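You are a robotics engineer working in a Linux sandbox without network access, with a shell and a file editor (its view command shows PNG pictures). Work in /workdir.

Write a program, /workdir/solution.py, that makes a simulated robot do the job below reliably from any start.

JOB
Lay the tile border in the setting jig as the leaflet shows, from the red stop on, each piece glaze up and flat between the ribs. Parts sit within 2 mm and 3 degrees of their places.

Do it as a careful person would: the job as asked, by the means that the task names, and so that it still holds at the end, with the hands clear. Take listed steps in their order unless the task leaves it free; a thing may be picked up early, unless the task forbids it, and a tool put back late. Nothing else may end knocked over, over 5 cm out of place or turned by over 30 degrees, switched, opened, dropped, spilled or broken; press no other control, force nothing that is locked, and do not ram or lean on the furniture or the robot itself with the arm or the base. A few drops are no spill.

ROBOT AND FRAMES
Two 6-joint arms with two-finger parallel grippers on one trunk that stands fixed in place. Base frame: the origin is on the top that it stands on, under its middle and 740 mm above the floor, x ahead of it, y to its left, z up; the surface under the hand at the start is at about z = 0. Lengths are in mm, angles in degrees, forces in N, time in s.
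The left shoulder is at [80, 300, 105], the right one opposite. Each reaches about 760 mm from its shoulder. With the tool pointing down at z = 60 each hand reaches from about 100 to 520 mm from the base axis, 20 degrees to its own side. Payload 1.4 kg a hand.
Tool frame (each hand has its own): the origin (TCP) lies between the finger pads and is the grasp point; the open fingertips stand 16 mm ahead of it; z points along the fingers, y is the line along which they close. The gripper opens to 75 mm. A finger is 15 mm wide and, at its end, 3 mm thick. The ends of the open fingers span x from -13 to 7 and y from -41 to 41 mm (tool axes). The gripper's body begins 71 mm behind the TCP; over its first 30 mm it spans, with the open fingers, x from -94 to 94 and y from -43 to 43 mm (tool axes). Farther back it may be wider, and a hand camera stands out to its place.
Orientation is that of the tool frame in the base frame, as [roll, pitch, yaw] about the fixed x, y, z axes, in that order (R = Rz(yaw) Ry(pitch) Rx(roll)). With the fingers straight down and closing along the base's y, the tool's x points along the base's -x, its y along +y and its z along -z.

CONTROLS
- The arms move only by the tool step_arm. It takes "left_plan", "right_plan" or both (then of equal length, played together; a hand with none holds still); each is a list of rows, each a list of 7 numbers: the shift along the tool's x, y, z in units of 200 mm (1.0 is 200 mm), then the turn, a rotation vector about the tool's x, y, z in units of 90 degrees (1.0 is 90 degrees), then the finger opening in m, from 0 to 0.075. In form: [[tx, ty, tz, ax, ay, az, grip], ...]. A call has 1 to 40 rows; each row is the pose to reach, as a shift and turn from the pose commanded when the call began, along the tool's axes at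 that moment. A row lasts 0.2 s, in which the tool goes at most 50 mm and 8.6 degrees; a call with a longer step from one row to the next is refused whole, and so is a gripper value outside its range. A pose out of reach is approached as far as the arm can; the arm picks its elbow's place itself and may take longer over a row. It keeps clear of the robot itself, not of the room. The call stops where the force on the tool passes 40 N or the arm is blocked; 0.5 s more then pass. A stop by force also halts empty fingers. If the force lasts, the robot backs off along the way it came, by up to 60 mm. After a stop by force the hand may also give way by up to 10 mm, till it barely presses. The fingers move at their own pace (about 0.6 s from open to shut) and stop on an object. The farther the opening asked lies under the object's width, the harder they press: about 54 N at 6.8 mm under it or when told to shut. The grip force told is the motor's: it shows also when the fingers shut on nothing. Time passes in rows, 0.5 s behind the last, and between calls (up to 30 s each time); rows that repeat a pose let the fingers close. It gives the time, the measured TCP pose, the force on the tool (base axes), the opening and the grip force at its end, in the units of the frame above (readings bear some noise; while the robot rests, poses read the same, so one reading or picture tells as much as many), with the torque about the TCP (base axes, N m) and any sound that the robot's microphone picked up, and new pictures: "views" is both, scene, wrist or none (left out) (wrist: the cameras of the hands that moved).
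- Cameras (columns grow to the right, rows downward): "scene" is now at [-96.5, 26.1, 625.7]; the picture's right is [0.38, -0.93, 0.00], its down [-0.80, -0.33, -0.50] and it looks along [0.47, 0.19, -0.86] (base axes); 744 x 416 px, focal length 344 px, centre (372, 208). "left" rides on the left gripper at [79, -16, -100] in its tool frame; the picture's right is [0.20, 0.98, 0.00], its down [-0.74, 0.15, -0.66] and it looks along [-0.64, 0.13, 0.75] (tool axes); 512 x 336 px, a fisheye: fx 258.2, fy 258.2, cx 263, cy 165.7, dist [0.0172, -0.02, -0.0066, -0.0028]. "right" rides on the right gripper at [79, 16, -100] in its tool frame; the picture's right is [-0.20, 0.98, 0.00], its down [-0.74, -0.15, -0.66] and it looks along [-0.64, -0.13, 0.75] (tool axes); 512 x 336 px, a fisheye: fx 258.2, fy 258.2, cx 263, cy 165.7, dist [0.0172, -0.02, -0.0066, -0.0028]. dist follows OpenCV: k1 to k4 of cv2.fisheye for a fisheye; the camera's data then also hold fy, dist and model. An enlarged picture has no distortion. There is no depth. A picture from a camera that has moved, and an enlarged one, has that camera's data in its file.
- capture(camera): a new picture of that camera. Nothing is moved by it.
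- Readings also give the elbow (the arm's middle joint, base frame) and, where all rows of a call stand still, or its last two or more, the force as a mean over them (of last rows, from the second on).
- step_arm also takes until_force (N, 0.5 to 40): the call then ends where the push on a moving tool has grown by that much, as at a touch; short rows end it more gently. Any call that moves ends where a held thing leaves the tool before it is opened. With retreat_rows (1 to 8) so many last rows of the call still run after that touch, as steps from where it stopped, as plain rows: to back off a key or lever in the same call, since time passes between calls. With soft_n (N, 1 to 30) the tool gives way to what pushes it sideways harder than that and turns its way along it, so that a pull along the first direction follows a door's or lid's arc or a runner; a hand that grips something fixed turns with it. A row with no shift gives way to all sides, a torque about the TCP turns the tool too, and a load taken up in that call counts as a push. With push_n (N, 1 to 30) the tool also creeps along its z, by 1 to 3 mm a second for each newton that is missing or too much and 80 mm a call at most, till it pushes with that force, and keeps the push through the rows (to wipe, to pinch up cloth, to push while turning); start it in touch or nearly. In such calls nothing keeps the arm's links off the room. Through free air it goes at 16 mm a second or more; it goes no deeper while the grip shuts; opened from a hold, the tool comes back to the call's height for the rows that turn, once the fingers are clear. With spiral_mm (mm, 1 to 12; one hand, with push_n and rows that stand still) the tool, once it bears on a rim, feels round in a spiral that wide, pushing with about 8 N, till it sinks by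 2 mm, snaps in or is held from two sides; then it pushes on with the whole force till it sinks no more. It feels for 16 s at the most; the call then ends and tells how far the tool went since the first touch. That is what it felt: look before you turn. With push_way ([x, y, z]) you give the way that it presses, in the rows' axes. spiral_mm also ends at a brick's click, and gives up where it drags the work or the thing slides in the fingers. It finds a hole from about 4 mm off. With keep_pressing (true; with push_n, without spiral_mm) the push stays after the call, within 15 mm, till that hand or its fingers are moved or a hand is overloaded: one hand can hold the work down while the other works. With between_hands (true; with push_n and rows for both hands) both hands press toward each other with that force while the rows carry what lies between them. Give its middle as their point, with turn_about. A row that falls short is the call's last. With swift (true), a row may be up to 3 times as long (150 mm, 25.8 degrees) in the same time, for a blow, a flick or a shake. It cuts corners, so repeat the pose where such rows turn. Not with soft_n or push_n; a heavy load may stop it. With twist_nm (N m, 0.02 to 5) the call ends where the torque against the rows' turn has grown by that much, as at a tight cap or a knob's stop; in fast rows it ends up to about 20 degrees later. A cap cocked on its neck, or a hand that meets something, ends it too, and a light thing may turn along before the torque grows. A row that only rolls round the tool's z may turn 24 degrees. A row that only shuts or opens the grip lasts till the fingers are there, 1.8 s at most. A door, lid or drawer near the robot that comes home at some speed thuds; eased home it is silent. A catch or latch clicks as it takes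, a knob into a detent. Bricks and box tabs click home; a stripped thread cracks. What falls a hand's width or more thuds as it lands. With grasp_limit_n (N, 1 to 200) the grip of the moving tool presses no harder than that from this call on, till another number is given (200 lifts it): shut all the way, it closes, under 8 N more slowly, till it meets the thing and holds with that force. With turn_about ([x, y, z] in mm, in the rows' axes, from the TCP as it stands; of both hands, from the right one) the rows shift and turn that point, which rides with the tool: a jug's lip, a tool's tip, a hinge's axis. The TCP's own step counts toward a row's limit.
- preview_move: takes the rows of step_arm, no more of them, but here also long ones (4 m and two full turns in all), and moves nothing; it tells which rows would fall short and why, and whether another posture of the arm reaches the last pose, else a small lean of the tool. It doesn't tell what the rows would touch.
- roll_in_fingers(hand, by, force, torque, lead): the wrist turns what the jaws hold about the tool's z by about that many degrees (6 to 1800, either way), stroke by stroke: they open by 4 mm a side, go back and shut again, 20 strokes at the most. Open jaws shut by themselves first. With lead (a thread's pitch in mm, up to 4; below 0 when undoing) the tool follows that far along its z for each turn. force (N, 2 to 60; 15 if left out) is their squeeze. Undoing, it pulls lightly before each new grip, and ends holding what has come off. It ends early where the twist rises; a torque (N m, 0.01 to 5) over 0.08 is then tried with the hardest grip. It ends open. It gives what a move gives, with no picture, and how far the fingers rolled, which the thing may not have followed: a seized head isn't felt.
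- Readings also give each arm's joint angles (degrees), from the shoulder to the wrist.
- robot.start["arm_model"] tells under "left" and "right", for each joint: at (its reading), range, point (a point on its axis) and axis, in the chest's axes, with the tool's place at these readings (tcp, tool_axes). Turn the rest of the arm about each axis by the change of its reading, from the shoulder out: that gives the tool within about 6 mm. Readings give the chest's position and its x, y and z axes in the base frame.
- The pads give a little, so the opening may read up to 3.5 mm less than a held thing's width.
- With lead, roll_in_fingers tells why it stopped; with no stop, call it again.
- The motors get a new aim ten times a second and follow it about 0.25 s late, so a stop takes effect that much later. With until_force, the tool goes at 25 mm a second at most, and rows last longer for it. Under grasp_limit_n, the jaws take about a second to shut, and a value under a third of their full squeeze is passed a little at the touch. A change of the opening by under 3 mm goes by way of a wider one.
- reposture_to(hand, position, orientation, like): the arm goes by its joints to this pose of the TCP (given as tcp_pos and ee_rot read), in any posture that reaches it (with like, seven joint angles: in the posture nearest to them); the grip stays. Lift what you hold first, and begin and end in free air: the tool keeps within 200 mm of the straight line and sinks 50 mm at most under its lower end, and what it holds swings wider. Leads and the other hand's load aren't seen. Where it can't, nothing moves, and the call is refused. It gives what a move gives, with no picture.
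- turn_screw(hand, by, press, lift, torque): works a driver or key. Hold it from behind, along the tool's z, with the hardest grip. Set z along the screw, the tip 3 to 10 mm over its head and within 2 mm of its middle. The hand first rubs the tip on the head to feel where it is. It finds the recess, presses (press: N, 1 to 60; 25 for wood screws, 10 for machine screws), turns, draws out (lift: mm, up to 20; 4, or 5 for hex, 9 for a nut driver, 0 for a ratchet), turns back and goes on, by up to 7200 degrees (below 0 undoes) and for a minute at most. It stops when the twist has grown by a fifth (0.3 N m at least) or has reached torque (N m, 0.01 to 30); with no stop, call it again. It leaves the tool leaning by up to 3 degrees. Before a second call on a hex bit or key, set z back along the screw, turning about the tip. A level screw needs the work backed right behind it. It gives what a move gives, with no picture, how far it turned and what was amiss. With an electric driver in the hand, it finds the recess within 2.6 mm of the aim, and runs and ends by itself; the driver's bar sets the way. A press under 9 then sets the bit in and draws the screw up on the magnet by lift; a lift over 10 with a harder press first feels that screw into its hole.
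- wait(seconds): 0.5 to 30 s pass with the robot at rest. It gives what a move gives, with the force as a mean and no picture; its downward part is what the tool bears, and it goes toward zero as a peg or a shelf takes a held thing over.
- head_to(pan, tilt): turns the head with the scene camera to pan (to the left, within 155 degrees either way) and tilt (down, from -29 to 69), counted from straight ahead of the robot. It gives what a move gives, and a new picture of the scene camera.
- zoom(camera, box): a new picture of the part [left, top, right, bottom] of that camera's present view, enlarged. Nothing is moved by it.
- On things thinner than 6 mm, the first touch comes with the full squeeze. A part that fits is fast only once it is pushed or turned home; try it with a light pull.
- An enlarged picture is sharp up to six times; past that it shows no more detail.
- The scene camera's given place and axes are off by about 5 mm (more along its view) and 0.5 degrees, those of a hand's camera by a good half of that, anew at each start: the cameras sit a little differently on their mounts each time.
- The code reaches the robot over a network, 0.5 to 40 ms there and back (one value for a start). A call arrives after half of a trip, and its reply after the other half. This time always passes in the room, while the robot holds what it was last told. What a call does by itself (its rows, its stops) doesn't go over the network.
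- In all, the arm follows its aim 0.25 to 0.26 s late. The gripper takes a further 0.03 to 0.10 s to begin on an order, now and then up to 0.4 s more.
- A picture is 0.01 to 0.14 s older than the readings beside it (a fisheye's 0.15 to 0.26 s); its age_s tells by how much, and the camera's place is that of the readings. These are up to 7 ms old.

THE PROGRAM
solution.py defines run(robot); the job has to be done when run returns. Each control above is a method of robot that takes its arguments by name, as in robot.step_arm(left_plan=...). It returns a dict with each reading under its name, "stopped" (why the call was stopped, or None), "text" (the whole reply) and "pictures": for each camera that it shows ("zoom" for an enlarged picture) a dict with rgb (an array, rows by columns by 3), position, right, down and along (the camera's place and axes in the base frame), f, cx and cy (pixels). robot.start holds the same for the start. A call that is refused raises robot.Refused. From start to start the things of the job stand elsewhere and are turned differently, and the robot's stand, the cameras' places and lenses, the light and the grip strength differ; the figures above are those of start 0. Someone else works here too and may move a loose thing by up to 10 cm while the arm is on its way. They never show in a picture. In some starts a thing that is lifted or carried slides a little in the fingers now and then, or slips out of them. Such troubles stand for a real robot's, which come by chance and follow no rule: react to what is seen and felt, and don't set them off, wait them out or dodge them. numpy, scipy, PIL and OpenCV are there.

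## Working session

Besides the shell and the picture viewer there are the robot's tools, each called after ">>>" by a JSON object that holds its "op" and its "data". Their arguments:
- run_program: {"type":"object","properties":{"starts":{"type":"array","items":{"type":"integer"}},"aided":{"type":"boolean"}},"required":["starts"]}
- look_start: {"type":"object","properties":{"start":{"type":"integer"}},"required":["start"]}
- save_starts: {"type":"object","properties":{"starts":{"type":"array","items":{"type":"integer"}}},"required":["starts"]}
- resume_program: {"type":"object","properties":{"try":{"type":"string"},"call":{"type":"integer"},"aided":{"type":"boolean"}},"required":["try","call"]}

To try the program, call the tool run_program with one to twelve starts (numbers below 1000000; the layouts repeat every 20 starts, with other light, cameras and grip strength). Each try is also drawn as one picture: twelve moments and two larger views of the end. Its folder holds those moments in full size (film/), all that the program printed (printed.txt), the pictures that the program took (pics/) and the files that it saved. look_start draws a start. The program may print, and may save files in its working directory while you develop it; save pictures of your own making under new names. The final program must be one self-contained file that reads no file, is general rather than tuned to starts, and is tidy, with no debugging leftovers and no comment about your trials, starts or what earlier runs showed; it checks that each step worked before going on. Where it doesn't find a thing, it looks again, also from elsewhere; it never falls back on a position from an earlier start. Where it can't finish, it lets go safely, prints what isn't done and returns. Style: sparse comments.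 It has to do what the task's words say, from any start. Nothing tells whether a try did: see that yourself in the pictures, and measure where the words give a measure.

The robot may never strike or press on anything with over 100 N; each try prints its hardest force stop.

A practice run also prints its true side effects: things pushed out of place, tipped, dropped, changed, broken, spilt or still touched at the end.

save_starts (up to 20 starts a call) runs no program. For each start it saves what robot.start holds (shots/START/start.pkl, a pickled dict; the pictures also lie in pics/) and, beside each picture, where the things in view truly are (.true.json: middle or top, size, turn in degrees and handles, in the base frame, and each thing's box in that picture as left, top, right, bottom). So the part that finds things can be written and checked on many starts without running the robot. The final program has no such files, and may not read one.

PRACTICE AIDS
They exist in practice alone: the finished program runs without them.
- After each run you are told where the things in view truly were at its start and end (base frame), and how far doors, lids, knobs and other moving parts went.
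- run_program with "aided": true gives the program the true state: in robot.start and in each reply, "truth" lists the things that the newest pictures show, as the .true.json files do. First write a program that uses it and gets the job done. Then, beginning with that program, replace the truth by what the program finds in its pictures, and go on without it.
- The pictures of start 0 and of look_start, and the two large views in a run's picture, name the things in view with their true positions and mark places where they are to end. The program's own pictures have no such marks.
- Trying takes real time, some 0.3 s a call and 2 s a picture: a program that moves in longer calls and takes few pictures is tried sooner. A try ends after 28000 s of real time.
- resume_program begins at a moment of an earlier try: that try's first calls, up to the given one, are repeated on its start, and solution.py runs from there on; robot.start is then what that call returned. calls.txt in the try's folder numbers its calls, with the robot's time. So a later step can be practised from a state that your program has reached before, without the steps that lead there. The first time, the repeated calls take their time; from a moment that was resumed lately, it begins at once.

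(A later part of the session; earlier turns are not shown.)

```bash
cd /workdir && cat src/d_scene.py
```

```text
# ---------------------------------------------------------------- finding things with the head camera

# Logarithms of red, green and blue relative to the wooden top.
GLAZES = {"blue": (-1.5, -1.05, -0.45), "orange": (0, -0.48, -0.97), "green": (-0.26, 0, 0), "white": (0.08, 0.22, 0.45),
          "grey": (-0.2, -0.12, 0.05), "bare": (-0.2, -0.35, -0.45)}
TRAY = (-0.52, -0.41, -0.18)


@dataclass(eq=False)
class Piece:
    colour: str
    form: str
    pose: np.ndarray
    askew: bool = False
    relayed: bool = False

    @property
    def size(self):
        return SIZE[self.form]

    @property
    def kind(self):
        return self.colour, self.form

    def __str__(self):
        return f"{self.colour} {self.form}"


def raster(xs, ys, z=0.0):
    return np.stack(np.meshgrid(xs, ys, [z]), -1)[:, :, 0].astype(float)


def chroma(tint):
    return tint - np.mean(tint, axis=-1, keepdims=True)


def colour_distance(tint, reference):
    d = tint - np.asarray(reference)
    return np.hypot(norm(chroma(d), axis=-1), 0.5 * d.mean(-1))


def balance(views):
    """Gives each view a tint: the logarithm of its colours, less that of the wooden top under the light there."""
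    table, samples = raster(np.arange(80, 500, 8), np.arange(-700, 700, 8)), []
    for view in views:
        view.tint, pixels = np.log(view.rgb + 6), view.project(table)
        values, inside = view.sample(view.tint, pixels)
        samples.append((pixels[inside], values[inside]))
    values = np.concatenate([v for _, v in samples])
    values = values[values.mean(1) > np.percentile(values.mean(1), 30)]
    warmth = values[:, 0] - values[:, 2]
    wood = np.median(values[warmth > np.median(warmth)], 0)
    for view, (pixels, values) in zip(views, samples):
        def terms(p):
            return np.dstack([np.ones(p.shape[:-1]), p / view.rgb.shape[1::-1] - 0.5])
        light, A = np.zeros((3, 3)), terms(pixels[None])[0]
        for limit in (0.6, 0.3, 0.2, 0.15):
            off = values - A @ light - wood
            use = (norm(chroma(off), axis=1) < 0.07) & (abs(off.mean(1)) < limit)
            light = np.linalg.solve(A[use].T @ A[use] + np.eye(3), A[use].T @ (values[use] - wood))
        everywhere = raster(np.arange(view.rgb.shape[1]), np.arange(view.rgb.shape[0]))[..., :2]
        view.tint = (view.tint - wood - terms(everywhere) @ light).astype(np.float32)


def facing(views, T):
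    """The views, the one with T nearest to its middle first."""
    return sorted(views, key=lambda view: abs(view.project(T[:3, 3]) / view.rgb.shape[1::-1] - 0.5).max())


def tint_at(views, X):
    """The tint at the points X in the first view that shows them, else nan."""
    result = np.full(X.shape, np.nan)
    for view in views[::-1]:
        values, inside = view.sample(view.tint, view.project(X))
        result[inside] = values[inside]
    return result


def scan(view, image, height, cell, angles, rate, least):
    """Local maxima of rate(picture) over flat poses, where picture is the image seen from above, turned by each angle."""
    eye, axis = view.pose[:3, 3], view.pose[:3, :3] @ np.r_[(np.array(image.shape[1::-1]) / 2 - view.centre) / view.f, 1]
    middle, n = eye + axis * (height - eye[2]) / axis[2], int(500 / cell)
    camera = np.array([[view.f, 0, view.centre[0] - 0.5], [0, view.f, view.centre[1] - 0.5], [0, 0, 1]])
    peaks = []
    for angle in angles:
        frame = flat_pose(*middle, angle) @ shift(-n * cell, -n * cell)
        homography = camera @ (inv(view.pose) @ frame)[:3, [0, 1, 3]] * [cell, cell, 1]
        score = rate(cv2.warpPerspective(image, homography, (2 * n, 2 * n), flags=cv2.INTER_LINEAR | cv2.WARP_INVERSE_MAP))
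        for row, column in np.argwhere((score > least) & (score >= cv2.dilate(score, np.ones((9, 9))))):
            T = frame @ shift(column * cell, row * cell)
            if 20 < T[0, 3] < 580 and abs(T[1, 3]) < 800:
                peaks.append((score[row, column], T))
    return peaks


def strongest(peaks, apart):
    kept = []
    for peak in sorted(peaks, key=lambda peak: -peak[0]):
        if all(norm(peak[1][:2, 3] - other[1][:2, 3]) > apart for other in kept):
            kept.append(peak)
    return kept


def patch_mean(picture, cell, length, width):
    return cv2.blur(picture, (int(length / cell) | 1, int(width / cell) | 1))


def moved(picture, cell, x, y):
    """For each pixel, the value at (x, y) from it."""
    return np.roll(picture, (-round(y / cell), -round(x / cell)), (0, 1))


def find_jig(views, laid):
    def rate(picture):
        yellow, red = cv2.split(picture)
        sides, ends = patch_mean(yellow, 4, 300, 4), patch_mean(yellow, 4, 4, 80)
        frame = sum(moved(sides, 4, 0, s * 47) - moved(sides, 4, 0, s * 60) + 0.5 * moved(ends, 4, s * 157, 0) for s in (-1, 1))
        return np.minimum(frame / 3, 0.5) * np.minimum(0.3 + moved(patch_mean(red, 4, 4, 70), 4, -166, 0), 1)

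    peaks, shape = [], JigShape(laid)
    for view in views:
        r, g, b = np.moveaxis(view.tint, -1, 0)
        marks = np.clip(np.dstack([g - b - 0.1, r - g - 0.3]) * 2.5, 0, 1)
        peaks += scan(view, cv2.GaussianBlur(marks, (0, 0), 2), JIG_FLOOR + 6, 4, np.arange(0, 360, 3) * DEG, rate, 0.05)
    fits = [fit(shape, shift(0, 0, -6) @ T, facing(views, T)[:1], spread(4, 0.3, 0.3, 1.5))
            for _, T in strongest(peaks, 60)[:3]]
    best = max(fits, key=Fit.support, default=None)
    return flat_pose(*best.pose[:2, 3], JIG_FLOOR, yaw_of(best.pose)) if best and best.support() > 0.55 else None


def tile_candidates(views, form):
    """Rectangles of the tile's size with an edge on every side and none inside."""
    a, b = SIZE[form][:2]

    def rate(picture):
        across = [np.tanh(np.sqrt(cv2.transform(cv2.Sobel(picture, -1, *order) ** 2, np.ones((1, 3)))) / 1.2)
                  for order in ((1, 0), (0, 1))]
        ends = cv2.dilate(patch_mean(across[0], 2, 1, b - 6), np.ones((1, 2)))
        flanks = cv2.dilate(patch_mean(across[1], 2, a - 6, 1), np.ones((2, 1)))
        sides = [moved(ends, 2, s * a / 2, 0) for s in (-1, 1)] + [moved(flanks, 2, 0, s * b / 2) for s in (-1, 1)]
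        return (np.min(sides, 0) + np.mean(sides, 0)) / 2 - 2 * patch_mean(across[0] + across[1], 2, a - 12, b - 12)

    angles = np.arange(0, 90 if a == b else 180, 7.5) * DEG
    peaks = [peak for view in views for peak in scan(view, 2 * np.exp(view.tint / 2), 15, 2, angles, rate, 0.3)]
    return [(score, form, shift(0, 0, -12) @ T) for score, T in strongest(peaks, 14)[:16]]


def liner_candidates(views):
    """Dark bars of the liner's size."""
    def rate(dark):
        third, flank, end = (patch_mean(dark, 3, *size) for size in ((100, 12), (280, 6), (20, 12)))
        return (np.mean([moved(third, 3, x, 0) for x in (-104, -104, 0, 104, 104)], 0)
                - np.maximum(moved(flank, 3, 0, -27), moved(flank, 3, 0, 27))
                - 0.1 * (moved(end, 3, -172, 0) + moved(end, 3, 172, 0)))

    peaks = [peak for view in views for peak in
             scan(view, np.clip(-0.7 - view.tint.mean(-1), 0, 1), 13, 3, np.arange(0, 180, 3) * DEG, rate, 0.3)]
    return [(score + 1, "liner", shift(0, 0, -11) @ T) for score, T in strongest(peaks, 25)[:6]]


def glaze_colour(views, form, T):
    a, b, h = SIZE[form]
    share = np.linspace(-0.35, 0.35, 7)
    tint = np.median(tint_at(facing(views, T), apply(T, raster(share * a, share * b, h))), (0, 1))
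    return min(GLAZES, key=lambda name: colour_distance(tint, GLAZES[name]))


def along_ray(T, form, eye, height):
    """The pose at another height in which a piece's top shows to the eye at the same place."""
    ray = eye - apply(T, (0, 0, SIZE[form][2]))
    return shift(*ray * (height - T[2, 3]) / ray[2]) @ T


def identify(views, form, T, boxes):
    """The piece that a candidate shows, lying in a tray or on the table; None if the views do not bear it out."""
    a, b = SIZE[form][:2]
    views = facing(views, T)
    eye = views[0].pose[:3, 3]
    X = apply(T, raster(np.arange(-a / 2 - 22, a / 2 + 22, 3), np.arange(-b / 2 - 22, b / 2 + 22, 3))).reshape(-1, 3)
    ring = tint_at(views, X[None])[0][~np.any([hidden_by(*box, eye, X, 5) for box in boxes + [(T, SIZE[form])]], 0)]
    wood, tray = colour_distance(ring, 0), colour_distance(ring, TRAY)
    wood, tray = np.sum(wood < np.minimum(tray, 0.16)), np.sum(tray < np.minimum(wood, 0.22))
    if wood + tray <= 0.52 * len(ring):
        return None
    floor = TRAY_FLOOR if tray > 0.4 * wood else 0
    sigma = spread(3, 0.1, 0.1, 1.5) * [3, 1, 1, 1, 1, 1] if form == "liner" else spread(2, 0.1, 0.1, 4)
    result = fit(WHOLE[form], along_ray(T, form, eye, floor), views[:1], sigma, boxes=boxes)
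    T = flat_pose(*result.pose[:2, 3], floor, yaw_of(result.pose))
    if result.support() < 0.5:
        return None
    return Piece("black" if form == "liner" else glaze_colour(views, form, T), form, T)


def find_pieces(views, jig):
    """The loose pieces, those outside the jig."""
    candidates = liner_candidates(views) + tile_candidates(views, "square") + tile_candidates(views, "narrow")
    pieces = []
    for _, form, T in sorted(candidates, key=lambda candidate: -candidate[0]):
        boxes = [(p.pose, p.size) for p in pieces] + [(shift(0, 0, -JIG_FLOOR) @ jig, JIG_SIZE)]
        if all(box_distance(*box, T[:3, 3]) > 6 for box in boxes):
            pieces += filter(None, [identify(views, form, T, boxes)])
    return pieces


def find_strays(views, kind, jig, known):
    """Rough poses of pieces of that kind that are none of the known ones: they lean on something, or lie on the jig."""
    colour, form = kind
    strays = []
    for _, _, T in liner_candidates(views) if form == "liner" else tile_candidates(views, form):
        eye = facing(views, T)[0].pose[:3, 3]
        twins = [along_ray(p.pose, form, eye, T[2, 3]) for p in known + strays if p.kind == kind]
        if form != "liner" and glaze_colour(views, form, T) != colour or any(
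                box_distance(twin, SIZE[form], corners(T, np.multiply(SIZE[form], 0.5))).max() < 3 for twin in twins):
            continue
        high = along_ray(T, form, eye, JIG_FLOOR + 6)
        pose = high if box_distance(jig, JIG_SIZE, high[:3, 3]) == 0 else along_ray(T, form, eye, 10)
        strays.append(Piece(colour, form, pose, askew=True))
    return strays


def room_on_table(views, lifted):
    """A function that tells how far the bare top extends around points, once those pieces are lifted off it."""
    cell, corner = 4, np.array([-40, -500])
    X = raster(corner[0] + np.arange(130) * cell, corner[1] + np.arange(250) * cell)
    off = np.fmin.reduce([colour_distance(tint_at([view], X), 0) for view in views])
    bare = ndimage.median_filter(off < 0.14, 3)
    for piece in lifted:
        bare |= hidden_by(piece.pose, piece.size, views[0].pose[:3, 3], X.reshape(-1, 3), 8).reshape(bare.shape)
    specks = ndimage.binary_fill_holes(bare) & ~ndimage.binary_dilation(ndimage.binary_opening(~bare, np.ones((5, 5))), iterations=3)
    room = ndimage.distance_transform_edt(np.pad(bare | specks, 1))[1:-1, 1:-1] * cell
    return lambda points: ndimage.map_coordinates(room, ((points[:, :2] - corner) / cell).T[::-1], order=1)
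```

```bash
cd /workdir && cat src/e_plan.py
```

```text
# ---------------------------------------------------------------- planning

TRAVEL, HIGH = 56, 95
CARRY = {"narrow": 46, "square": 46, "liner": 56, "fallen liner": 56}
GRIP_HEIGHT = {"narrow": 4.0, "square": 4.0, "liner": 10.5}
ROLL = (-22 * DEG, 55 * DEG)
TILTS = np.array([0, 8, -8, 16, -16, 24, -24]) * DEG
HAND = np.array([(x, y, z) for x in (-94, 94) for y in (-43, 43) for z in (-71, -110)])
POSTS, POST_RADII = np.array([(-20, 0, 0), *BASES.values()]), np.array([60, 80, 80])


def post_gap(arm, T):
    """The room that the hand's camera and the wrist have left before they are too near to the robot's posts."""
    parts = apply(T, [arm.estimator.nominal_camera[:3, 3] + [6, 0, 0], inv(TOOL)[:3, 3]])
    return (norm((parts[:, None] - POSTS)[..., :2], axis=-1) - POST_RADII - [[0], [45]]).min()


def liner_gap(pose):
    return (box_distance(pose, SIZE["liner"], POSTS) - POST_RADII).min()


def rolled(grip, angle):
    """The grip on a fallen liner, with the fingertips level with its axis and the tool rolled about that."""
    return shift(0, 0, 8) @ turn(0, angle) @ tool_over(0, yaw_of(grip @ DOWN), 0)


def lifted(T, height):
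    return shift(0, 0, height - T[2, 3]) @ T


def tool_over(height, spin, tilt):
    """The tool with its fingertips at that height over the origin, leaning about the line along which it closes."""
    T = turn(2, spin) @ turn(1, -tilt) @ DOWN @ shift(*-TIP_CORNERS.mean(0))
    return shift(0, 0, height - tip_height(T)) @ T


def finger_room(piece, grip, others):
    """The gap that is free beside the two gripped sides."""
    sides = [(x, y * piece.size[1] / 2, 0) for x in (-12, 0, 12) for y in (-1, 1)]
    points = apply(piece.pose @ turn(2, yaw_of(grip)), sides)
    return min([box_distance(p.pose, p.size, points).min() for p in others if p is not piece], default=99)


class Planner:
    """Keeps hands and liners clear of the robot's own posts, and of whatever stands behind and beside the job."""

    def __init__(self):
        self.outline, self.far, self.rng = np.zeros((1, 3)), 500, np.random.default_rng(0)

    def include(self, points):
        self.outline = np.r_[self.outline, points]
        self.far = self.outline[:, 0].max()

    def clear(self, arm, T, hold=None, margin=3, gap=-20):
        """Whether the arm reaches T without touching anything; hold is given for a liner in the hand."""
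        hand, y = apply(T, HAND), self.outline[:, 1]
        behind = hand[:, 0] > self.far + 35 + 0.3 * hand[:, 2]
        beside = (hand[:, 1] < y.min() - 120) | (hand[:, 1] > y.max() + 120)
        stretched = norm((hand - BASES[arm.side])[:, :2], axis=1) > 465
        if arm.margin(T) < margin or (behind | beside & stretched).any() or post_gap(arm, T) < margin:
            return False
        return hold is None or corners(T @ hold, SIZE["liner"])[:, 0].max() < self.far + 20 and liner_gap(T @ hold) > gap

    def effort(self, arm, form, pose, grip):
        """The cost of gripping or releasing a piece at that pose; infinite if it cannot be done."""
        ends = [pose @ grip, lifted(pose, max(CARRY[form] + 6, pose[2, 3] + 35)) @ grip]
        if not all(self.clear(arm, T, inv(grip) if "liner" in form else None) for T in ends):
            return np.inf
        crowding = [apply(ends[0], HAND)[:, 0].max() - self.far - 20, 25 - post_gap(arm, ends[0]),
                    170 - to_polar(arm.side, ends[0])[1], 20 - liner_gap(pose) if "liner" in form else 0]
        return 25 / min(arm.margin(T) for T in ends) + np.maximum(crowding, 0).sum() / 5

    def grips(self, arm, piece, others):
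        """(cost, grip) for each way in which the arm can pick the piece up."""
        options = []
        for spin, tilt in itertools.product(np.arange(0, 6, np.pi / 2 if piece.form == "square" else np.pi), TILTS):
            grip = tool_over(GRIP_HEIGHT[piece.form], spin, tilt)
            cost = self.effort(arm, piece.form, piece.pose, grip) + (tilt / (8 * DEG)) ** 2
            if cost < np.inf:
                options.append((cost + 3 * max(0, 14 - finger_room(piece, grip, others)), grip))
        return options

    def seat(self, arm, form, grip, start, jig, slot):
        """(cost, the piece's pose in the jig) for the best way round, coming from the tool pose start. The camera sees
        more from the empty side."""
        options = []
        for spin in np.arange(2) * np.pi + (0 if abs(grip[1, 1]) > 0.7 else np.pi / 2):
            pose = shift(*np.multiply(SLOTS[slot], (0.998, 0.99, 1))) @ turn(2, spin)
            swing = abs(to_polar(arm.side, jig @ pose @ grip) - to_polar(arm.side, start))[3]
            extra = swing if form == "liner" else 1.5 * ((pose @ grip)[0, 0] < 0)
            options.append((self.effort(arm, form, jig @ pose, grip) + extra, pose))
        return min(options, key=lambda option: option[0])

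    def direct(self, arm, piece, others, jig, slot):
        """(cost, grip) for each way in which the arm can take the piece to its slot."""
        options = [(cost + self.seat(arm, piece.form, grip, piece.pose @ grip, jig, slot)[0], grip)
                   for cost, grip in self.grips(arm, piece, others)]
        return [option for option in options if option[0] < np.inf]

    def spots(self, piece, room):
        """Poses on the bare table, those between the arms first."""
        axis = np.linspace(-0.5, 0.5, 15)[:, None] * [piece.size[0], 0, 0]
        spots = [flat_pose(x, y, 0, yaw * DEG) for x in range(50, 400, 15) for y in range(-300, 301, 20)
                 for yaw in range(0, 360, 20)]
        spots.sort(key=lambda T: max(norm(T[:2, 3] - base[:2]) for base in BASES.values()) + self.rng.uniform(0, 60))
        return itertools.islice((T for T in spots if room(apply(T, axis)).min() > piece.size[1] / 2 + 18), 800)

    def rolling_spot(self, arm, grip, way, room, boxes):
        """Where the held liner can be set down and rolled that way, with the leaning hand clear of the boxes."""
        options, body = [], np.vstack([HAND * [share, 1, 1] for share in np.linspace(-1, 1, 7)])
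        for pose in self.spots(arm.held, room):
            cost = self.effort(arm, arm.held.form, pose, grip)
            poses = [pose @ rolled(grip, way * angle) for angle in np.linspace(*ROLL, 5)]
            if cost < np.inf and all(self.clear(arm, T, margin=5) for T in poses):
                low = [X for X in apply(poses[-1], body) if X[2] < 55]
                if all(box_distance(*box, low).min() > 15 for box in boxes):
                    options.append((cost + 25 / min(map(arm.margin, poses)), pose))
            if len(options) == 40:
                break
        if not options:
            raise Trouble("there is no room to stand the liner up")
        return min(options, key=lambda option: option[0])[1]

    def relay(self, giver, taker, piece, others, room, jig, slot):
        """(cost, grip, pose) for ways to set the piece down on the bare table where the taker can go on with it."""
        grips, options = self.grips(giver, piece, others), []
        if not grips or not self.grips(taker, Piece(piece.colour, piece.form, jig @ shift(*SLOTS[slot])), []):
            return []
        for pose in self.spots(piece, room):
            cost, grip = min(((c + self.effort(giver, piece.form, pose, g), g) for c, g in grips), key=lambda o: o[0])
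            onward = cost < np.inf and self.direct(taker, Piece(piece.colour, piece.form, pose), [], jig, slot)
            if onward:
                options.append((cost + min(c for c, _ in onward), grip, pose))
            if len(options) == 25:
                break
        return options

    def route(self, arm, goal):
        """Poses that lead to the goal; by way of others if the direct swing is not clear."""
        hold = arm.hold if arm.held and "liner" in arm.held.form else None
        start, pace = arm.pose(), 0.6 if arm.held else 1
        gap = 0 if hold is None else min(0, liner_gap(start @ hold) - 3, liner_gap(goal @ hold) - 3)
        a, b = to_polar(arm.side, start), to_polar(arm.side, goal)

        def passable(T):
            return self.clear(arm, T, hold, 2, gap) or min(pose_distance(T, end) for end in (start, goal)) < 12

        def length(vias):
            return sum(norm((d - c) * [300, 1, 1, 100, 0, 0]) + 40 for c, d in zip([a] + vias, vias + [b]))

        for count in (0, 400, 1500):
            detours = [[]]
            for _ in range(count):
                detours.append([a + (b - a) * s for s in np.sort(self.rng.uniform(0, 1, self.rng.integers(1, 4)))])
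                for via in detours[-1]:
                    via[[0, 3]] += self.rng.normal(size=2) * [0.3, 0.5]
                    via[1] = self.rng.uniform(190, 400)
            for vias in sorted(detours, key=length):
                if all(passable(from_polar(arm.side, via)) for via in vias):
                    poses = [T for c, d in zip([a] + vias, vias + [b]) for T in arc(arm.side, c, d, pace)]
                    if all(map(passable, poses)):
                        return poses
        raise Trouble("there is no clear way for the hand")

    def side_view(self, arm, pose, height):
        """A tool pose over a piece, from which the camera sees it from another side than it does now."""
        seen_from = arm.pose()
        for tilt, spin in itertools.product(TILTS, np.array([90, -90, 120, -120, 60, -60, 40, -40]) * DEG):
            T = shift(*pose[:2, 3]) @ tool_over(height, yaw_of(seen_from @ DOWN) + spin, tilt)
            if self.clear(arm, T) and abs(to_polar(arm.side, T)[3] - to_polar(arm.side, seen_from)[3]) < np.pi:
                return T
        raise Trouble("the piece cannot be seen from the side")

    def top_view(self, arm, pose, grip, height):
        """A tool pose over a piece, turned as for the grip, with the camera in line with the piece."""
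        for tilt in TILTS:
            T = shift(*pose[:2, 3]) @ tool_over(height, yaw_of(pose @ grip @ DOWN), tilt)
            T = T @ shift(0, -arm.estimator.nominal_camera[1, 3])
            if self.clear(arm, T):
                return T
        raise Trouble("the piece cannot be seen from above")

    def leading_end(self, arm, pose):
        """The end of a liner to set down first: that for which the arm has more play while the other one overhangs."""
        return max((1, -1), key=lambda end: arm.margin(pose @ shift(-26 * end) @ turn(1, 3 * DEG * end) @ inv(arm.hold)))

    def probe(self, arm, pose, end):
        """A place along a liner's top, as near to that end as the arm reaches, and the tool's pose for touching it."""
        here = to_polar(arm.side, arm.pose())[3]
        for x, tilt in itertools.product(end * np.arange(130, 0, -25), TILTS):
            options = [pose @ shift(x) @ tool_over(SIZE["liner"][2], spin * DEG, tilt) for spin in (0, 90, 180, 270)]
            options = [T for T in options if self.clear(arm, T) and self.clear(arm, shift(0, 0, 15) @ T)]
            if options:
                return x, min(options, key=lambda T: abs(to_polar(arm.side, T)[3] - here))
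        raise Trouble("the liner is out of reach")

    def viewpoints(self, arm, jig, count):
        """Tool poses, as unlike each other as can be, from which the hand camera sees the jig well."""
        options = []
        for _ in range(4000):
            tilt, distance = self.rng.uniform(-10, 35), self.rng.uniform(170, 360)
            frame = jig @ shift(self.rng.uniform(-110, 110)) @ turn(2, self.rng.uniform(-np.pi, np.pi))
            T = frame @ turn(1, -tilt * DEG) @ turn(0, self.rng.uniform(-8, 8) * DEG) @ DOWN @ shift(0.4 * distance - 79, 0, 100 - 0.92 * distance)
            if T[2, 3] > 90 and self.clear(arm, shift(15) @ T, margin=6) and self.clear(arm, T, margin=6):
                options.append((arm.estimator.joints_for(T) * [2, 2, 2, 2, 2, 1], distance / 120 + abs(tilt) / 50, T))
        chosen = []
        while options and len(chosen) < count:
            chosen.append(max(options, key=lambda o: min([norm(o[0] - c[0]) for c in chosen], default=0) - o[1]))
            options = [o for o in options if o is not chosen[-1]]
        return [T for _, _, T in chosen]
```

```bash
cd /workdir && cat src/f_job.py
```

```text
# ---------------------------------------------------------------- the job

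PARK = np.array([130 * DEG, 350, 130, 0, 0, 0])
FINGER_FLOOR = {"narrow": 5.5, "square": 5.5, "liner": 12.7}
TIP_GIVE = 1.1


def misfit(form, T, slot):
    """How far the corners of a piece, posed in the jig's frame, are off their places: sideways and upward."""
    quarter = np.pi / 2 if form == "square" else np.pi
    home = shift(*SLOTS[slot]) @ turn(2, np.round(yaw_of(T) / quarter) * quarter)
    d = corners(T, SIZE[form]) - corners(home, SIZE[form])
    return abs(d[:, :2]).max(), d[:, 2].max()


def levelled(T, height):
    return flat_pose(*T[:2, 3], height, yaw_of(T))


def sloped(pose, places, heights):
    """The pose of a liner whose top was felt at these places along it, higher by these heights than in the given pose."""
    slope, height = np.polyfit(places, heights, 1) if len(places) > 1 else (0, heights[0])
    return pose @ shift(0, 0, height + TIP_GIVE) @ turn(1, -np.arctan(slope))


class Job:
    def __init__(self, robot):
        self.robot, self.arms, self.planner = robot, [Arm(robot, side) for side in BASES], Planner()
        self.laid, self.pieces, self.calibrated, self.doubts = {}, [], set(), []
        self.jig = self.origin = self.views = None
        self.rng, self.setbacks, self.fresh, self.detour = np.random.default_rng(0), 0, False, False

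    # ------------------------------------------------------------ getting about and looking round

    def swing(self, arm, goal):
        for _ in range(2):
            arm.resume()
            if arm.follow(self.planner.route(arm, goal)):
                return
            if arm.held:
                arm.check_hold()
        raise Trouble("the hand met something on its way")

    def park(self, arm):
        goal = PARK * [np.sign(BASES[arm.side][1]), 1, 1, 1, 1, 1]
        if abs(to_polar(arm.side, arm.pose())[0] - goal[0]) > 10 * DEG:
            arm.rise(HIGH if arm.margin(lifted(arm.pose(), HIGH + TIP)) > 2 else TRAVEL)
            self.swing(arm, from_polar(arm.side, goal))

    def go(self, arm, goal):
        """Swings the hand to the goal while the other arm stands aside."""
        for other in self.arms:
            if other is not arm:
                self.park(other)
        self.swing(arm, goal)

    def close_up(self, scene, point):
        """An enlarged part of the head camera's view, around that point."""
        size = np.array(scene.rgb.shape[1::-1])
        half = size / 2 * scene.f / 700
        middle = np.clip(scene.project(point), half, size - half)
        box = np.clip(np.r_[middle - half, middle + half], 0, np.tile(size, 2))
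        return View(self.robot.zoom(camera="scene", box=box.tolist())["pictures"]["zoom"])

    def everything(self):
        return self.pieces + [Piece(*BORDER[slot], self.jig @ T) for slot, T in self.laid.items()]

    def missing(self):
        return [slot for slot in range(len(BORDER)) if slot not in self.laid]

    def failures_at(self, piece):
        return sum(norm(place - piece.pose[:2, 3]) < 20 for place in self.doubts)

    def room(self, piece):
        return room_on_table(self.views, [piece] if piece.pose[2, 3] < 2 and self.fresh else [])

    def survey(self):
        for arm in self.arms:
            self.park(arm)
        self.views, aside = [], self.rng.uniform(-3, 3, 2) * min(self.setbacks, 2)
        for pan, points in ((24, [(290, 510), (290, 170)]), (-24, [(290, -510), (290, -170), (110, 0)])):
            scene = View(self.robot.head_to(pan=float(pan + aside[0]), tilt=float(55 + aside[1]))["pictures"]["scene"])
            self.views += [self.close_up(scene, (*point, 10)) for point in points]
        balance(self.views)
        jig = find_jig(self.views, self.laid)
        if jig is None:
            raise Trouble("the jig is not in sight")
        if self.jig is None or pose_distance(self.jig, jig) > 5:
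            for arm in self.arms:
                arm.jig = None
        self.jig, self.pieces, self.fresh = jig, find_pieces(self.views, jig), True
        for piece in self.pieces:
            piece.askew = self.failures_at(piece) in (1, 2)
        kind = BORDER[self.missing()[0]]
        if sum(p.kind == kind for p in self.everything()) < BORDER.count(kind):
            self.pieces += [p for p in find_strays(self.views, kind, jig, self.everything()) if self.failures_at(p) < 3][:1]
        self.planner.include(np.vstack([corners(p.pose, p.size) for p in self.pieces if p.kind in BORDER and not p.askew]
                                       + [corners(jig, JIG_SIZE)]))

    def calibrate(self, arm):
        """Looks at the jig from several sides, which shows how the arm's readings err."""
        arm.estimator = Estimator(arm.side, arm.estimator.nominal_camera)
        arm.estimator.aim(self.jig, 7, 0.3, 1.5)
        arm.grip, views, misses = OPEN, [], 0
        for T in self.planner.viewpoints(arm, self.jig, 9):
            self.go(arm, T)
            view = arm.look()
            sight = apply(inv(self.jig), view.pose[:3, 3] - view.pose[:3, 2] * view.pose[2, 3] / view.pose[2, 2])
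            if arm.measure(view, JigShape(self.laid), (np.clip(sight[0], -110, 110), 0, 0), 0.65 if views else 0.7):
                views.append(view)
            else:
                misses += 1
            if len(views) == 6 or misses == 4:
                break
        if len(views) < 6 or not arm.locate_camera(views):
            raise Trouble(f"the {arm.side} arm could not be calibrated")
        arm.jig = arm.estimator.target()
        self.calibrated.add(arm)

    # ------------------------------------------------------------ picking up and setting down

    def sight_tile(self, arm, piece, touching=False):
        view = arm.look()
        if touching and not arm.note_touch():
            raise Trouble(f"the fingers met something beside the {piece}")
        if not arm.measure(view, SHAPES[piece.form], (0, 0, 0), 0.4 if touching else 0.55):
            raise Trouble(f"the {piece} is not where it was")
        return arm.estimator.target()

    def pick_tile(self, arm, piece, grip):
        """The fingertips first feel for the surface beside the tile, since one picture gives no depth."""
        self.go(arm, lifted(piece.pose, TRAVEL - GRIP_HEIGHT[piece.form]) @ grip)
        arm.estimator.aim(piece.pose, 7, 2, 3)
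        floor = shift(0, 0, -GRIP_HEIGHT[piece.form]) @ self.sight_tile(arm, piece) @ grip
        arm.grip = piece.size[1] + 8
        if not arm.settle(shift(0, 0, piece.size[2] + 6) @ floor, 1.2, 20) or arm.touch(floor) > 7:
            raise Trouble(f"the fingers met something beside the {piece}")
        self.grasp(arm, piece, self.sight_tile(arm, piece, touching=True), grip)

    def locate_tile(self, arm, piece, grip):
        """The pose of a tile that lies askew, from two sides; the head camera has told the ray that it lies on."""
        self.go(arm, self.planner.top_view(arm, piece.pose, grip, HIGH))
        views = [arm.look()]
        self.go(arm, self.planner.side_view(arm, piece.pose, HIGH))
        views.append(arm.look())
        offset = shift() if arm.jig is None else shift(*(arm.jig - self.jig)[:3, 3])
        eye = facing(self.views, piece.pose)[0].pose[:3, 3]
        best = max((fit(SHAPES[piece.form], offset @ along_ray(piece.pose, piece.form, eye, height), views,
                        spread(4, 4, 10, 6), search=3) for height in range(2, 44, 6)), key=Fit.support)
        if best.support() < 0.6:
            raise Trouble(f"the {piece} cannot be made out")
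        return best.pose

    def locate_liner(self, arm, piece, grip):
        """The camera looks straight down on the liner, so that its height does not matter, and the fingertips feel that."""
        pose, height = levelled(piece.pose, piece.pose[2, 3]), HIGH if piece.askew else TRAVEL
        sigma = np.array([0.1, 12, 12, 0.01, 0.05, 0.04] if piece.askew else [0.1, 8, 4, 0.01, 0.01, 0.03])
        for _ in range(3):
            self.go(arm, self.planner.top_view(arm, pose, grip, height))
            view = arm.look()
            best = max((fit(SHAPES[form], pose, [view], sigma, search=3) for form in ("liner", "fallen liner")), key=Fit.support)
            if best.support() < 0.55:
                raise Trouble(f"the {piece} is not where it was")
            pose = levelled(best.pose, pose[2, 3])
            if abs(apply(inv(pose), view.pose[:3, 3])[1]) < 12:
                break
        above = 50 - pose[2, 3] if piece.askew else 8
        top = shift(0, 0, piece.size[2] - GRIP_HEIGHT["liner"]) @ grip
        places = [x for x in (-50, 50) if piece.askew and self.planner.clear(arm, pose @ shift(x, 0, above) @ top)] + [0]
        arm.grip, heights = 1, []
        for x in places:
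            self.go(arm, pose @ shift(x, 0, above + 4) @ top)
            arm.settle(pose @ shift(x, 0, above + 4) @ top, 1.5, 0, 4)
            heights.append(arm.touch(lifted(pose, -6) @ shift(x) @ top, pose[2, 3] + 6 + above) - pose[2, 3] - 6)
            arm.rise(pose[2, 3] + piece.size[2] + (above + 4 if x else heights[-1] + 8))
        if min(heights) + pose[2, 3] < -12:
            raise Trouble(f"the {piece} is not where it was")
        return sloped(pose, places, heights)

    def pick_liner(self, arm, piece, grip):
        pose = self.locate_liner(arm, piece, grip)
        arm.set_grip(32)
        self.grasp(arm, piece, pose, grip)

    def stand_up(self, arm, piece, grip):
        """Rolls a fallen liner onto its foot and picks it up again. It shows only then which side was the round one."""
        boxes = [(p.pose, p.size) for p in self.pieces if p is not piece and p.form == "liner"] + [(self.jig, JIG_SIZE)]
        room = self.room(piece)
        for way in (1, -1, -1, 1, 1, -1):
            if piece.form == "liner":
                return
            self.put_down(arm, self.planner.rolling_spot(arm, inv(arm.hold), way, room, boxes), 30)
            poses = [piece.pose @ rolled(grip, way * angle) for angle in np.linspace(*ROLL, 12)]
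            arm.grip = 34
            arm.settle(shift(0, 0, 14) @ poses[0], 1.5, 20)
            arm.touch(poses[0], 4)
            low = shift(0, 0, arm.pose()[2, 3] - poses[0][2, 3])
            arm.set_grip(0)
            arm.follow([shift(0, 0, min(3 * k, 14)) @ low @ T for k, T in enumerate(poses)])
            arm.touch(shift(0, 0, 3) @ low @ poses[-1], 10)
            T, arm.grip = shift(0, 0, 2) @ arm.pose(), 36
            away = shift(*piece.pose[:3, 1] * -way * 25)
            arm.move(T)
            arm.move(away @ T)
            arm.move(shift(0, 0, 45) @ away @ T)
            piece.form, arm.grip = "liner", OPEN
            self.pick_liner(arm, piece, grip)
        if piece.form != "liner":
            raise Trouble("the liner does not stand up")

    def take_up(self, arm, piece, pose, grip):
        """Takes a piece whose pose has been measured, with the hand leaning as the piece does."""
        self.go(arm, lifted(pose, max(pose[2, 3] + 30, TRAVEL)) @ grip)
        arm.grip = piece.size[1] + 10
        arm.settle(pose @ shift(0, 0, piece.size[2] + 3 - GRIP_HEIGHT[piece.form]) @ grip, 1.2, 20)
        self.grasp(arm, piece, pose, grip)

    def grasp(self, arm, piece, pose, grip):
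        if not arm.settle(shift(0, 0, 0.3) @ pose @ grip, 0.8, 40, 0.8):
            raise Trouble(f"the fingers met something beside the {piece}")
        slip = to_vector(inv(arm.pose()) @ pose @ grip) * [1, 0, 1, 0, 1, 0]
        arm.held, arm.hold = piece, from_vector(slip) @ inv(grip)
        arm.set_grip(0, grasp_limit_n=45)
        if piece.form == "liner" and arm.opening > 19:
            piece.form, arm.hold = "fallen liner", arm.hold @ shift(0, 0, 6)
        arm.first_hold = arm.hold
        if not arm.holds():
            self.release(arm, TRAVEL, 12)
            raise Trouble(f"the {piece} did not come between the fingers")
        if box_distance(self.jig, JIG_SIZE, pose[:3, 3]) > 0 or self.origin is None:
            self.origin = arm.pose() @ arm.hold

    def release(self, arm, height, gap=7):
        """Opens the fingers a little and draws them up to that height."""
        opening, arm.held = min(max(arm.opening, arm.held.size[1]) + gap, OPEN), None
        arm.set_grip(opening)
        arm.rise(height)
        arm.grip = OPEN

    def lift(self, arm):
        arm.rise(max(CARRY[arm.held.form], min((arm.pose() @ arm.hold)[2, 3] + 25, 65)))
        arm.check_hold()

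    def put_down(self, arm, pose, height=TRAVEL):
        piece = arm.held
        self.lift(arm)
        self.go(arm, lifted(pose, CARRY[piece.form]) @ inv(arm.hold))
        arm.check_hold()
        if piece.form in TOPS:
            with suppress(Trouble):
                arm.sight_held(arm.look())
        goal = pose @ inv(arm.hold)
        if arm.settle(shift(0, 0, 12) @ goal, 1.5, piece.size[0] / 2):
            arm.sink(shift(0, 0, -1) @ goal)
        arm.check_hold()
        piece.pose, piece.askew = levelled(arm.pose() @ arm.hold, pose[2, 3]), False
        self.release(arm, height)

    # ------------------------------------------------------------ laying

    def sight_jig(self, arm, slot, view, hiding):
        """Measures the jig near the slot; hiding is the box of the piece that is not yet laid."""
        guesses = [(self.jig, 8, 2)] if arm.jig is None else [(arm.jig, 1.5, 0.5), (arm.jig, 8, 2)]
        for jig, xy, yaw in guesses:
            arm.estimator.aim(jig, xy, 0.5, yaw)
            if arm.measure(view, JigShape(self.laid), SLOTS[slot], 0.6, [hiding]):
                arm.jig = arm.estimator.target()
                return
        raise Trouble("the jig is not where it was")

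    def inspect(self, arm, slot):
        """Measures the jig and the held piece together."""
        arm.check_hold()
        view = arm.look()
        self.sight_jig(arm, slot, view, (arm.pose() @ arm.hold @ shift(0, 0, -1), np.add(arm.held.size, 2)))
        arm.sight_held(view)

    def aim(self, arm, slot, goal):
        """Brings the held piece to just above the ribs; goal gives the tool's pose for a height of the piece."""
        lever = arm.held.size[0] / 2 + 10
        if not arm.settle(goal(15), 1.0, lever):
            return False
        self.inspect(arm, slot)
        return arm.settle(goal(15), 1.0, lever) and arm.settle(goal(8.5), 0.4, lever, 1.0)

    def insert_tile(self, arm, slot, seat):
        """Brings the held tile down between the ribs; true if it got there and may be let go."""
        def goal(height):
            return arm.jig @ seat @ shift(0, 0, height) @ inv(arm.hold)

        return (self.aim(arm, slot, goal)
                and arm.sink(goal(max(1.0, FINGER_FLOOR[arm.held.form] - tip_height(inv(arm.hold))))) < 1.2)

    def insert_liner(self, arm, slot, seat, end):
        """Sets one end of the held liner down, weaves it along its channel up to the frame, and lowers the rest."""
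        def goal(height, short=26, aside=0, lean=3 * DEG):
            return (arm.jig @ seat @ shift(half - end * short, aside, height) @ turn(1, end * lean) @ shift(-half)
                    @ inv(arm.hold))

        half = end * arm.held.size[0] / 2
        if not self.aim(arm, slot, goal):
            return False
        steps = [goal(-2, 26 - 5 * k, (0, 2, -2, 1.5, -1.5, 0)[min(k, 5)]) for k in range(16)]
        if not arm.slide(steps, end * (arm.jig @ seat)[:3, 0]):
            return False
        along = shift(-(inv(arm.jig @ seat) @ arm.pose() @ arm.hold)[0, 3] + end)
        arm.hold, arm.first_hold = arm.hold @ along, arm.first_hold @ along
        middle = max(1.0, FINGER_FLOOR["liner"] - tip_height(inv(arm.hold)))
        return arm.sink(goal(-1, -2, 0, (middle + 1) / abs(half))) < 3.5

    def examine(self, arm, slot, form, seat):
        """The pose in the jig's frame of a tile that was let go there, measured from two sides."""
        views, boxes = [], [(T, SIZE[BORDER[k][1]]) for k, T in self.laid.items()]
        arm.set_grip(OPEN)
        for _ in range(2):
            if views:
                arm.rise(TRAVEL)
                self.go(arm, self.planner.side_view(arm, arm.jig @ seat, TRAVEL + 4))
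            views.append(arm.look())
            self.sight_jig(arm, slot, views[-1], (arm.jig @ seat, np.add(SIZE[form], 4)))
            views[-1].pose = inv(arm.jig) @ views[-1].pose
        seated = fit(TOPS[form], seat, views, spread(0.6, 0.4, 0.6, 0.8), boxes=boxes, search=1)
        free = fit(TOPS[form], seat, views, spread(1.5, 1.5, 5, 2), boxes=boxes)
        best = seated if seated.support() > free.support() + 0.04 else free
        if best.support() < 0.6:
            raise Trouble(f"the {form} tile is not in its place")
        return best.pose

    def feel(self, arm, seat):
        """The pose in the jig's frame of a liner that was let go there. Its gloss hides its height from the cameras,
        so the fingertips touch it near both ends."""
        arm.rise(TRAVEL + 2)
        arm.grip, places, heights = 1, [], []
        for end in (-1, 1):
            x, T = self.planner.probe(arm, arm.jig @ seat, end)
            self.go(arm, shift(0, 0, 14) @ T)
            arm.settle(shift(0, 0, 10) @ T, 1.5, 0, 4)
            places.append(x)
            heights.append(arm.touch(T))
            arm.rise(TRAVEL + 2)
        arm.grip = OPEN
        if min(heights) < -4:
            raise Trouble("the liner is not in its place")
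        return sloped(seat, places, heights)

    def place(self, arm, slot, grip):
        piece, liner = arm.held, arm.held.form == "liner"
        self.lift(arm)
        cost, seat = self.planner.seat(arm, piece.form, inv(arm.hold), arm.pose(), self.jig, slot)
        if cost == np.inf:
            raise Trouble("the slot is out of reach")
        self.go(arm, lifted((self.jig if arm.jig is None else arm.jig) @ seat, CARRY[piece.form]) @ inv(arm.hold))
        self.inspect(arm, slot)
        first = self.planner.leading_end(arm, arm.jig @ seat)
        for end in (first, -first) * 2:
            if not (self.insert_liner(arm, slot, seat, end) if liner else self.insert_tile(arm, slot, seat)):
                arm.rise(JIG_FLOOR + 12)
                continue
            self.release(arm, JIG_FLOOR + piece.size[2] + 8)
            pose = self.feel(arm, seat) if liner else self.examine(arm, slot, piece.form, seat)
            aside, up = misfit(piece.form, pose, slot)
            if aside < 1.8 and up < 2.2 and pose[2, 3] < 1.4:
                self.laid[slot] = levelled(pose, 0)
                return self.pieces.remove(piece)
            shallow = max(0, FINGER_FLOOR[piece.form] - GRIP_HEIGHT[piece.form] - pose[2, 3])
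            self.take_up(arm, piece, arm.jig @ pose, shift(0, 0, shallow) @ grip)
            if piece.form == "fallen liner":
                break
        raise Trouble(f"the {piece} does not go into its place")

    # ------------------------------------------------------------ the course of the job

    def options(self, slot):
        """(cost, arm, piece, grip, spot) for ways to lay the slot's piece (no spot) or to set it down flat and within
        reach of an arm that can; None if that needs a new look at the table."""
        planner, others = self.planner, self.everything()
        wanted = [p for p in self.pieces if p.kind == BORDER[slot]]
        wanted = [p for p in wanted if p.askew] or wanted
        options = [(cost + 50 * (p.askew or self.detour), arm, p, grip, None) for arm in self.arms for p in wanted
                   for cost, grip in planner.direct(arm, p, others, self.jig, slot)]
        if any(cost < 14 or p.relayed for cost, _, p, _, _ in options):
            return options
        if not self.fresh:
            return None
        return options + [(cost + 6, giver, p, grip, spot) for p in wanted for room in [self.room(p)]
                          for giver, taker in itertools.product(self.arms, repeat=2)
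                          for cost, grip, spot in planner.relay(giver, taker, p, others, room, self.jig, slot)]

    def pick(self, arm, piece, grip, spot):
        """Takes the piece; tells the grip, which may have to change for a tile that lies askew."""
        self.doubts.append(piece.pose[:2, 3])
        arm.grip = OPEN
        if piece.form == "liner":
            self.pick_liner(arm, piece, grip)
            self.stand_up(arm, piece, grip)
        elif piece.askew:
            piece.pose = self.locate_tile(arm, piece, grip)
            grips = [(cost + (0 if spot is None else self.planner.effort(arm, piece.form, spot, g)), g)
                     for cost, g in self.planner.grips(arm, piece, self.everything())]
            cost, grip = min(grips, key=lambda option: option[0], default=(np.inf, None))
            if cost == np.inf:
                raise Trouble(f"the {piece} is out of reach")
            self.take_up(arm, piece, piece.pose, grip)
        else:
            self.pick_tile(arm, piece, grip)
        self.doubts.pop()
        return grip

    def advance(self, slot):
        """Takes the cheapest step toward filling the slot; after setbacks, chance has a say."""
        options = self.options(slot)
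        if options is None:
            return self.survey()
        if not options:
            raise Trouble(f"no {' '.join(BORDER[slot])} is in sight and in reach")
        _, arm, piece, grip, spot = min(options, key=lambda option: option[0] + self.rng.uniform(0, 2 * self.setbacks))
        grip = self.pick(arm, piece, grip, spot)
        self.fresh = False
        if spot is None:
            return self.place(arm, slot, grip)
        self.origin, self.detour = spot, False
        self.put_down(arm, spot)
        piece.relayed = True

    def let_go(self):
        for arm in self.arms:
            if arm.holds():
                self.put_down(arm, self.origin)
            arm.held = None

    def fill(self, slot):
        """Works on a slot, with a new look after each setback; true if its piece got laid."""
        self.setbacks, self.doubts, self.detour, unsure = 0, [], False, self.jig is None
        while slot not in self.laid and self.setbacks < 8:
            try:
                if unsure:
                    self.let_go()
                    self.survey()
                    unsure = False
                for arm in self.arms:
                    if arm not in self.calibrated:
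                        self.calibrate(arm)
                self.advance(slot)
            except Trouble as trouble:
                print(f"Looking again: {trouble}.")
                unsure, self.setbacks = True, self.setbacks + 1
                self.detour = self.setbacks % 2 == 0
        return slot in self.laid

    def finish(self):
        """Empties the hands, where they stand if there is no other way, and moves them aside."""
        with suppress(Trouble):
            self.let_go()
        for arm in self.arms:
            if arm.holds():
                arm.sink(shift(0, 0, -(arm.pose() @ arm.hold)[2, 3]) @ arm.pose())
                self.release(arm, HIGH)
            arm.held = None
            with suppress(Trouble):
                self.park(arm)


def run(robot):
    job = Job(robot)
    for slot in range(len(BORDER)):
        if not job.fill(slot):
            break
    job.finish()
    missing = [f"{slot + 1} ({' '.join(BORDER[slot])})" for slot in job.missing()]
    print(f"Not laid: pieces {', '.join(missing)}." if missing else "The border is laid.")
```

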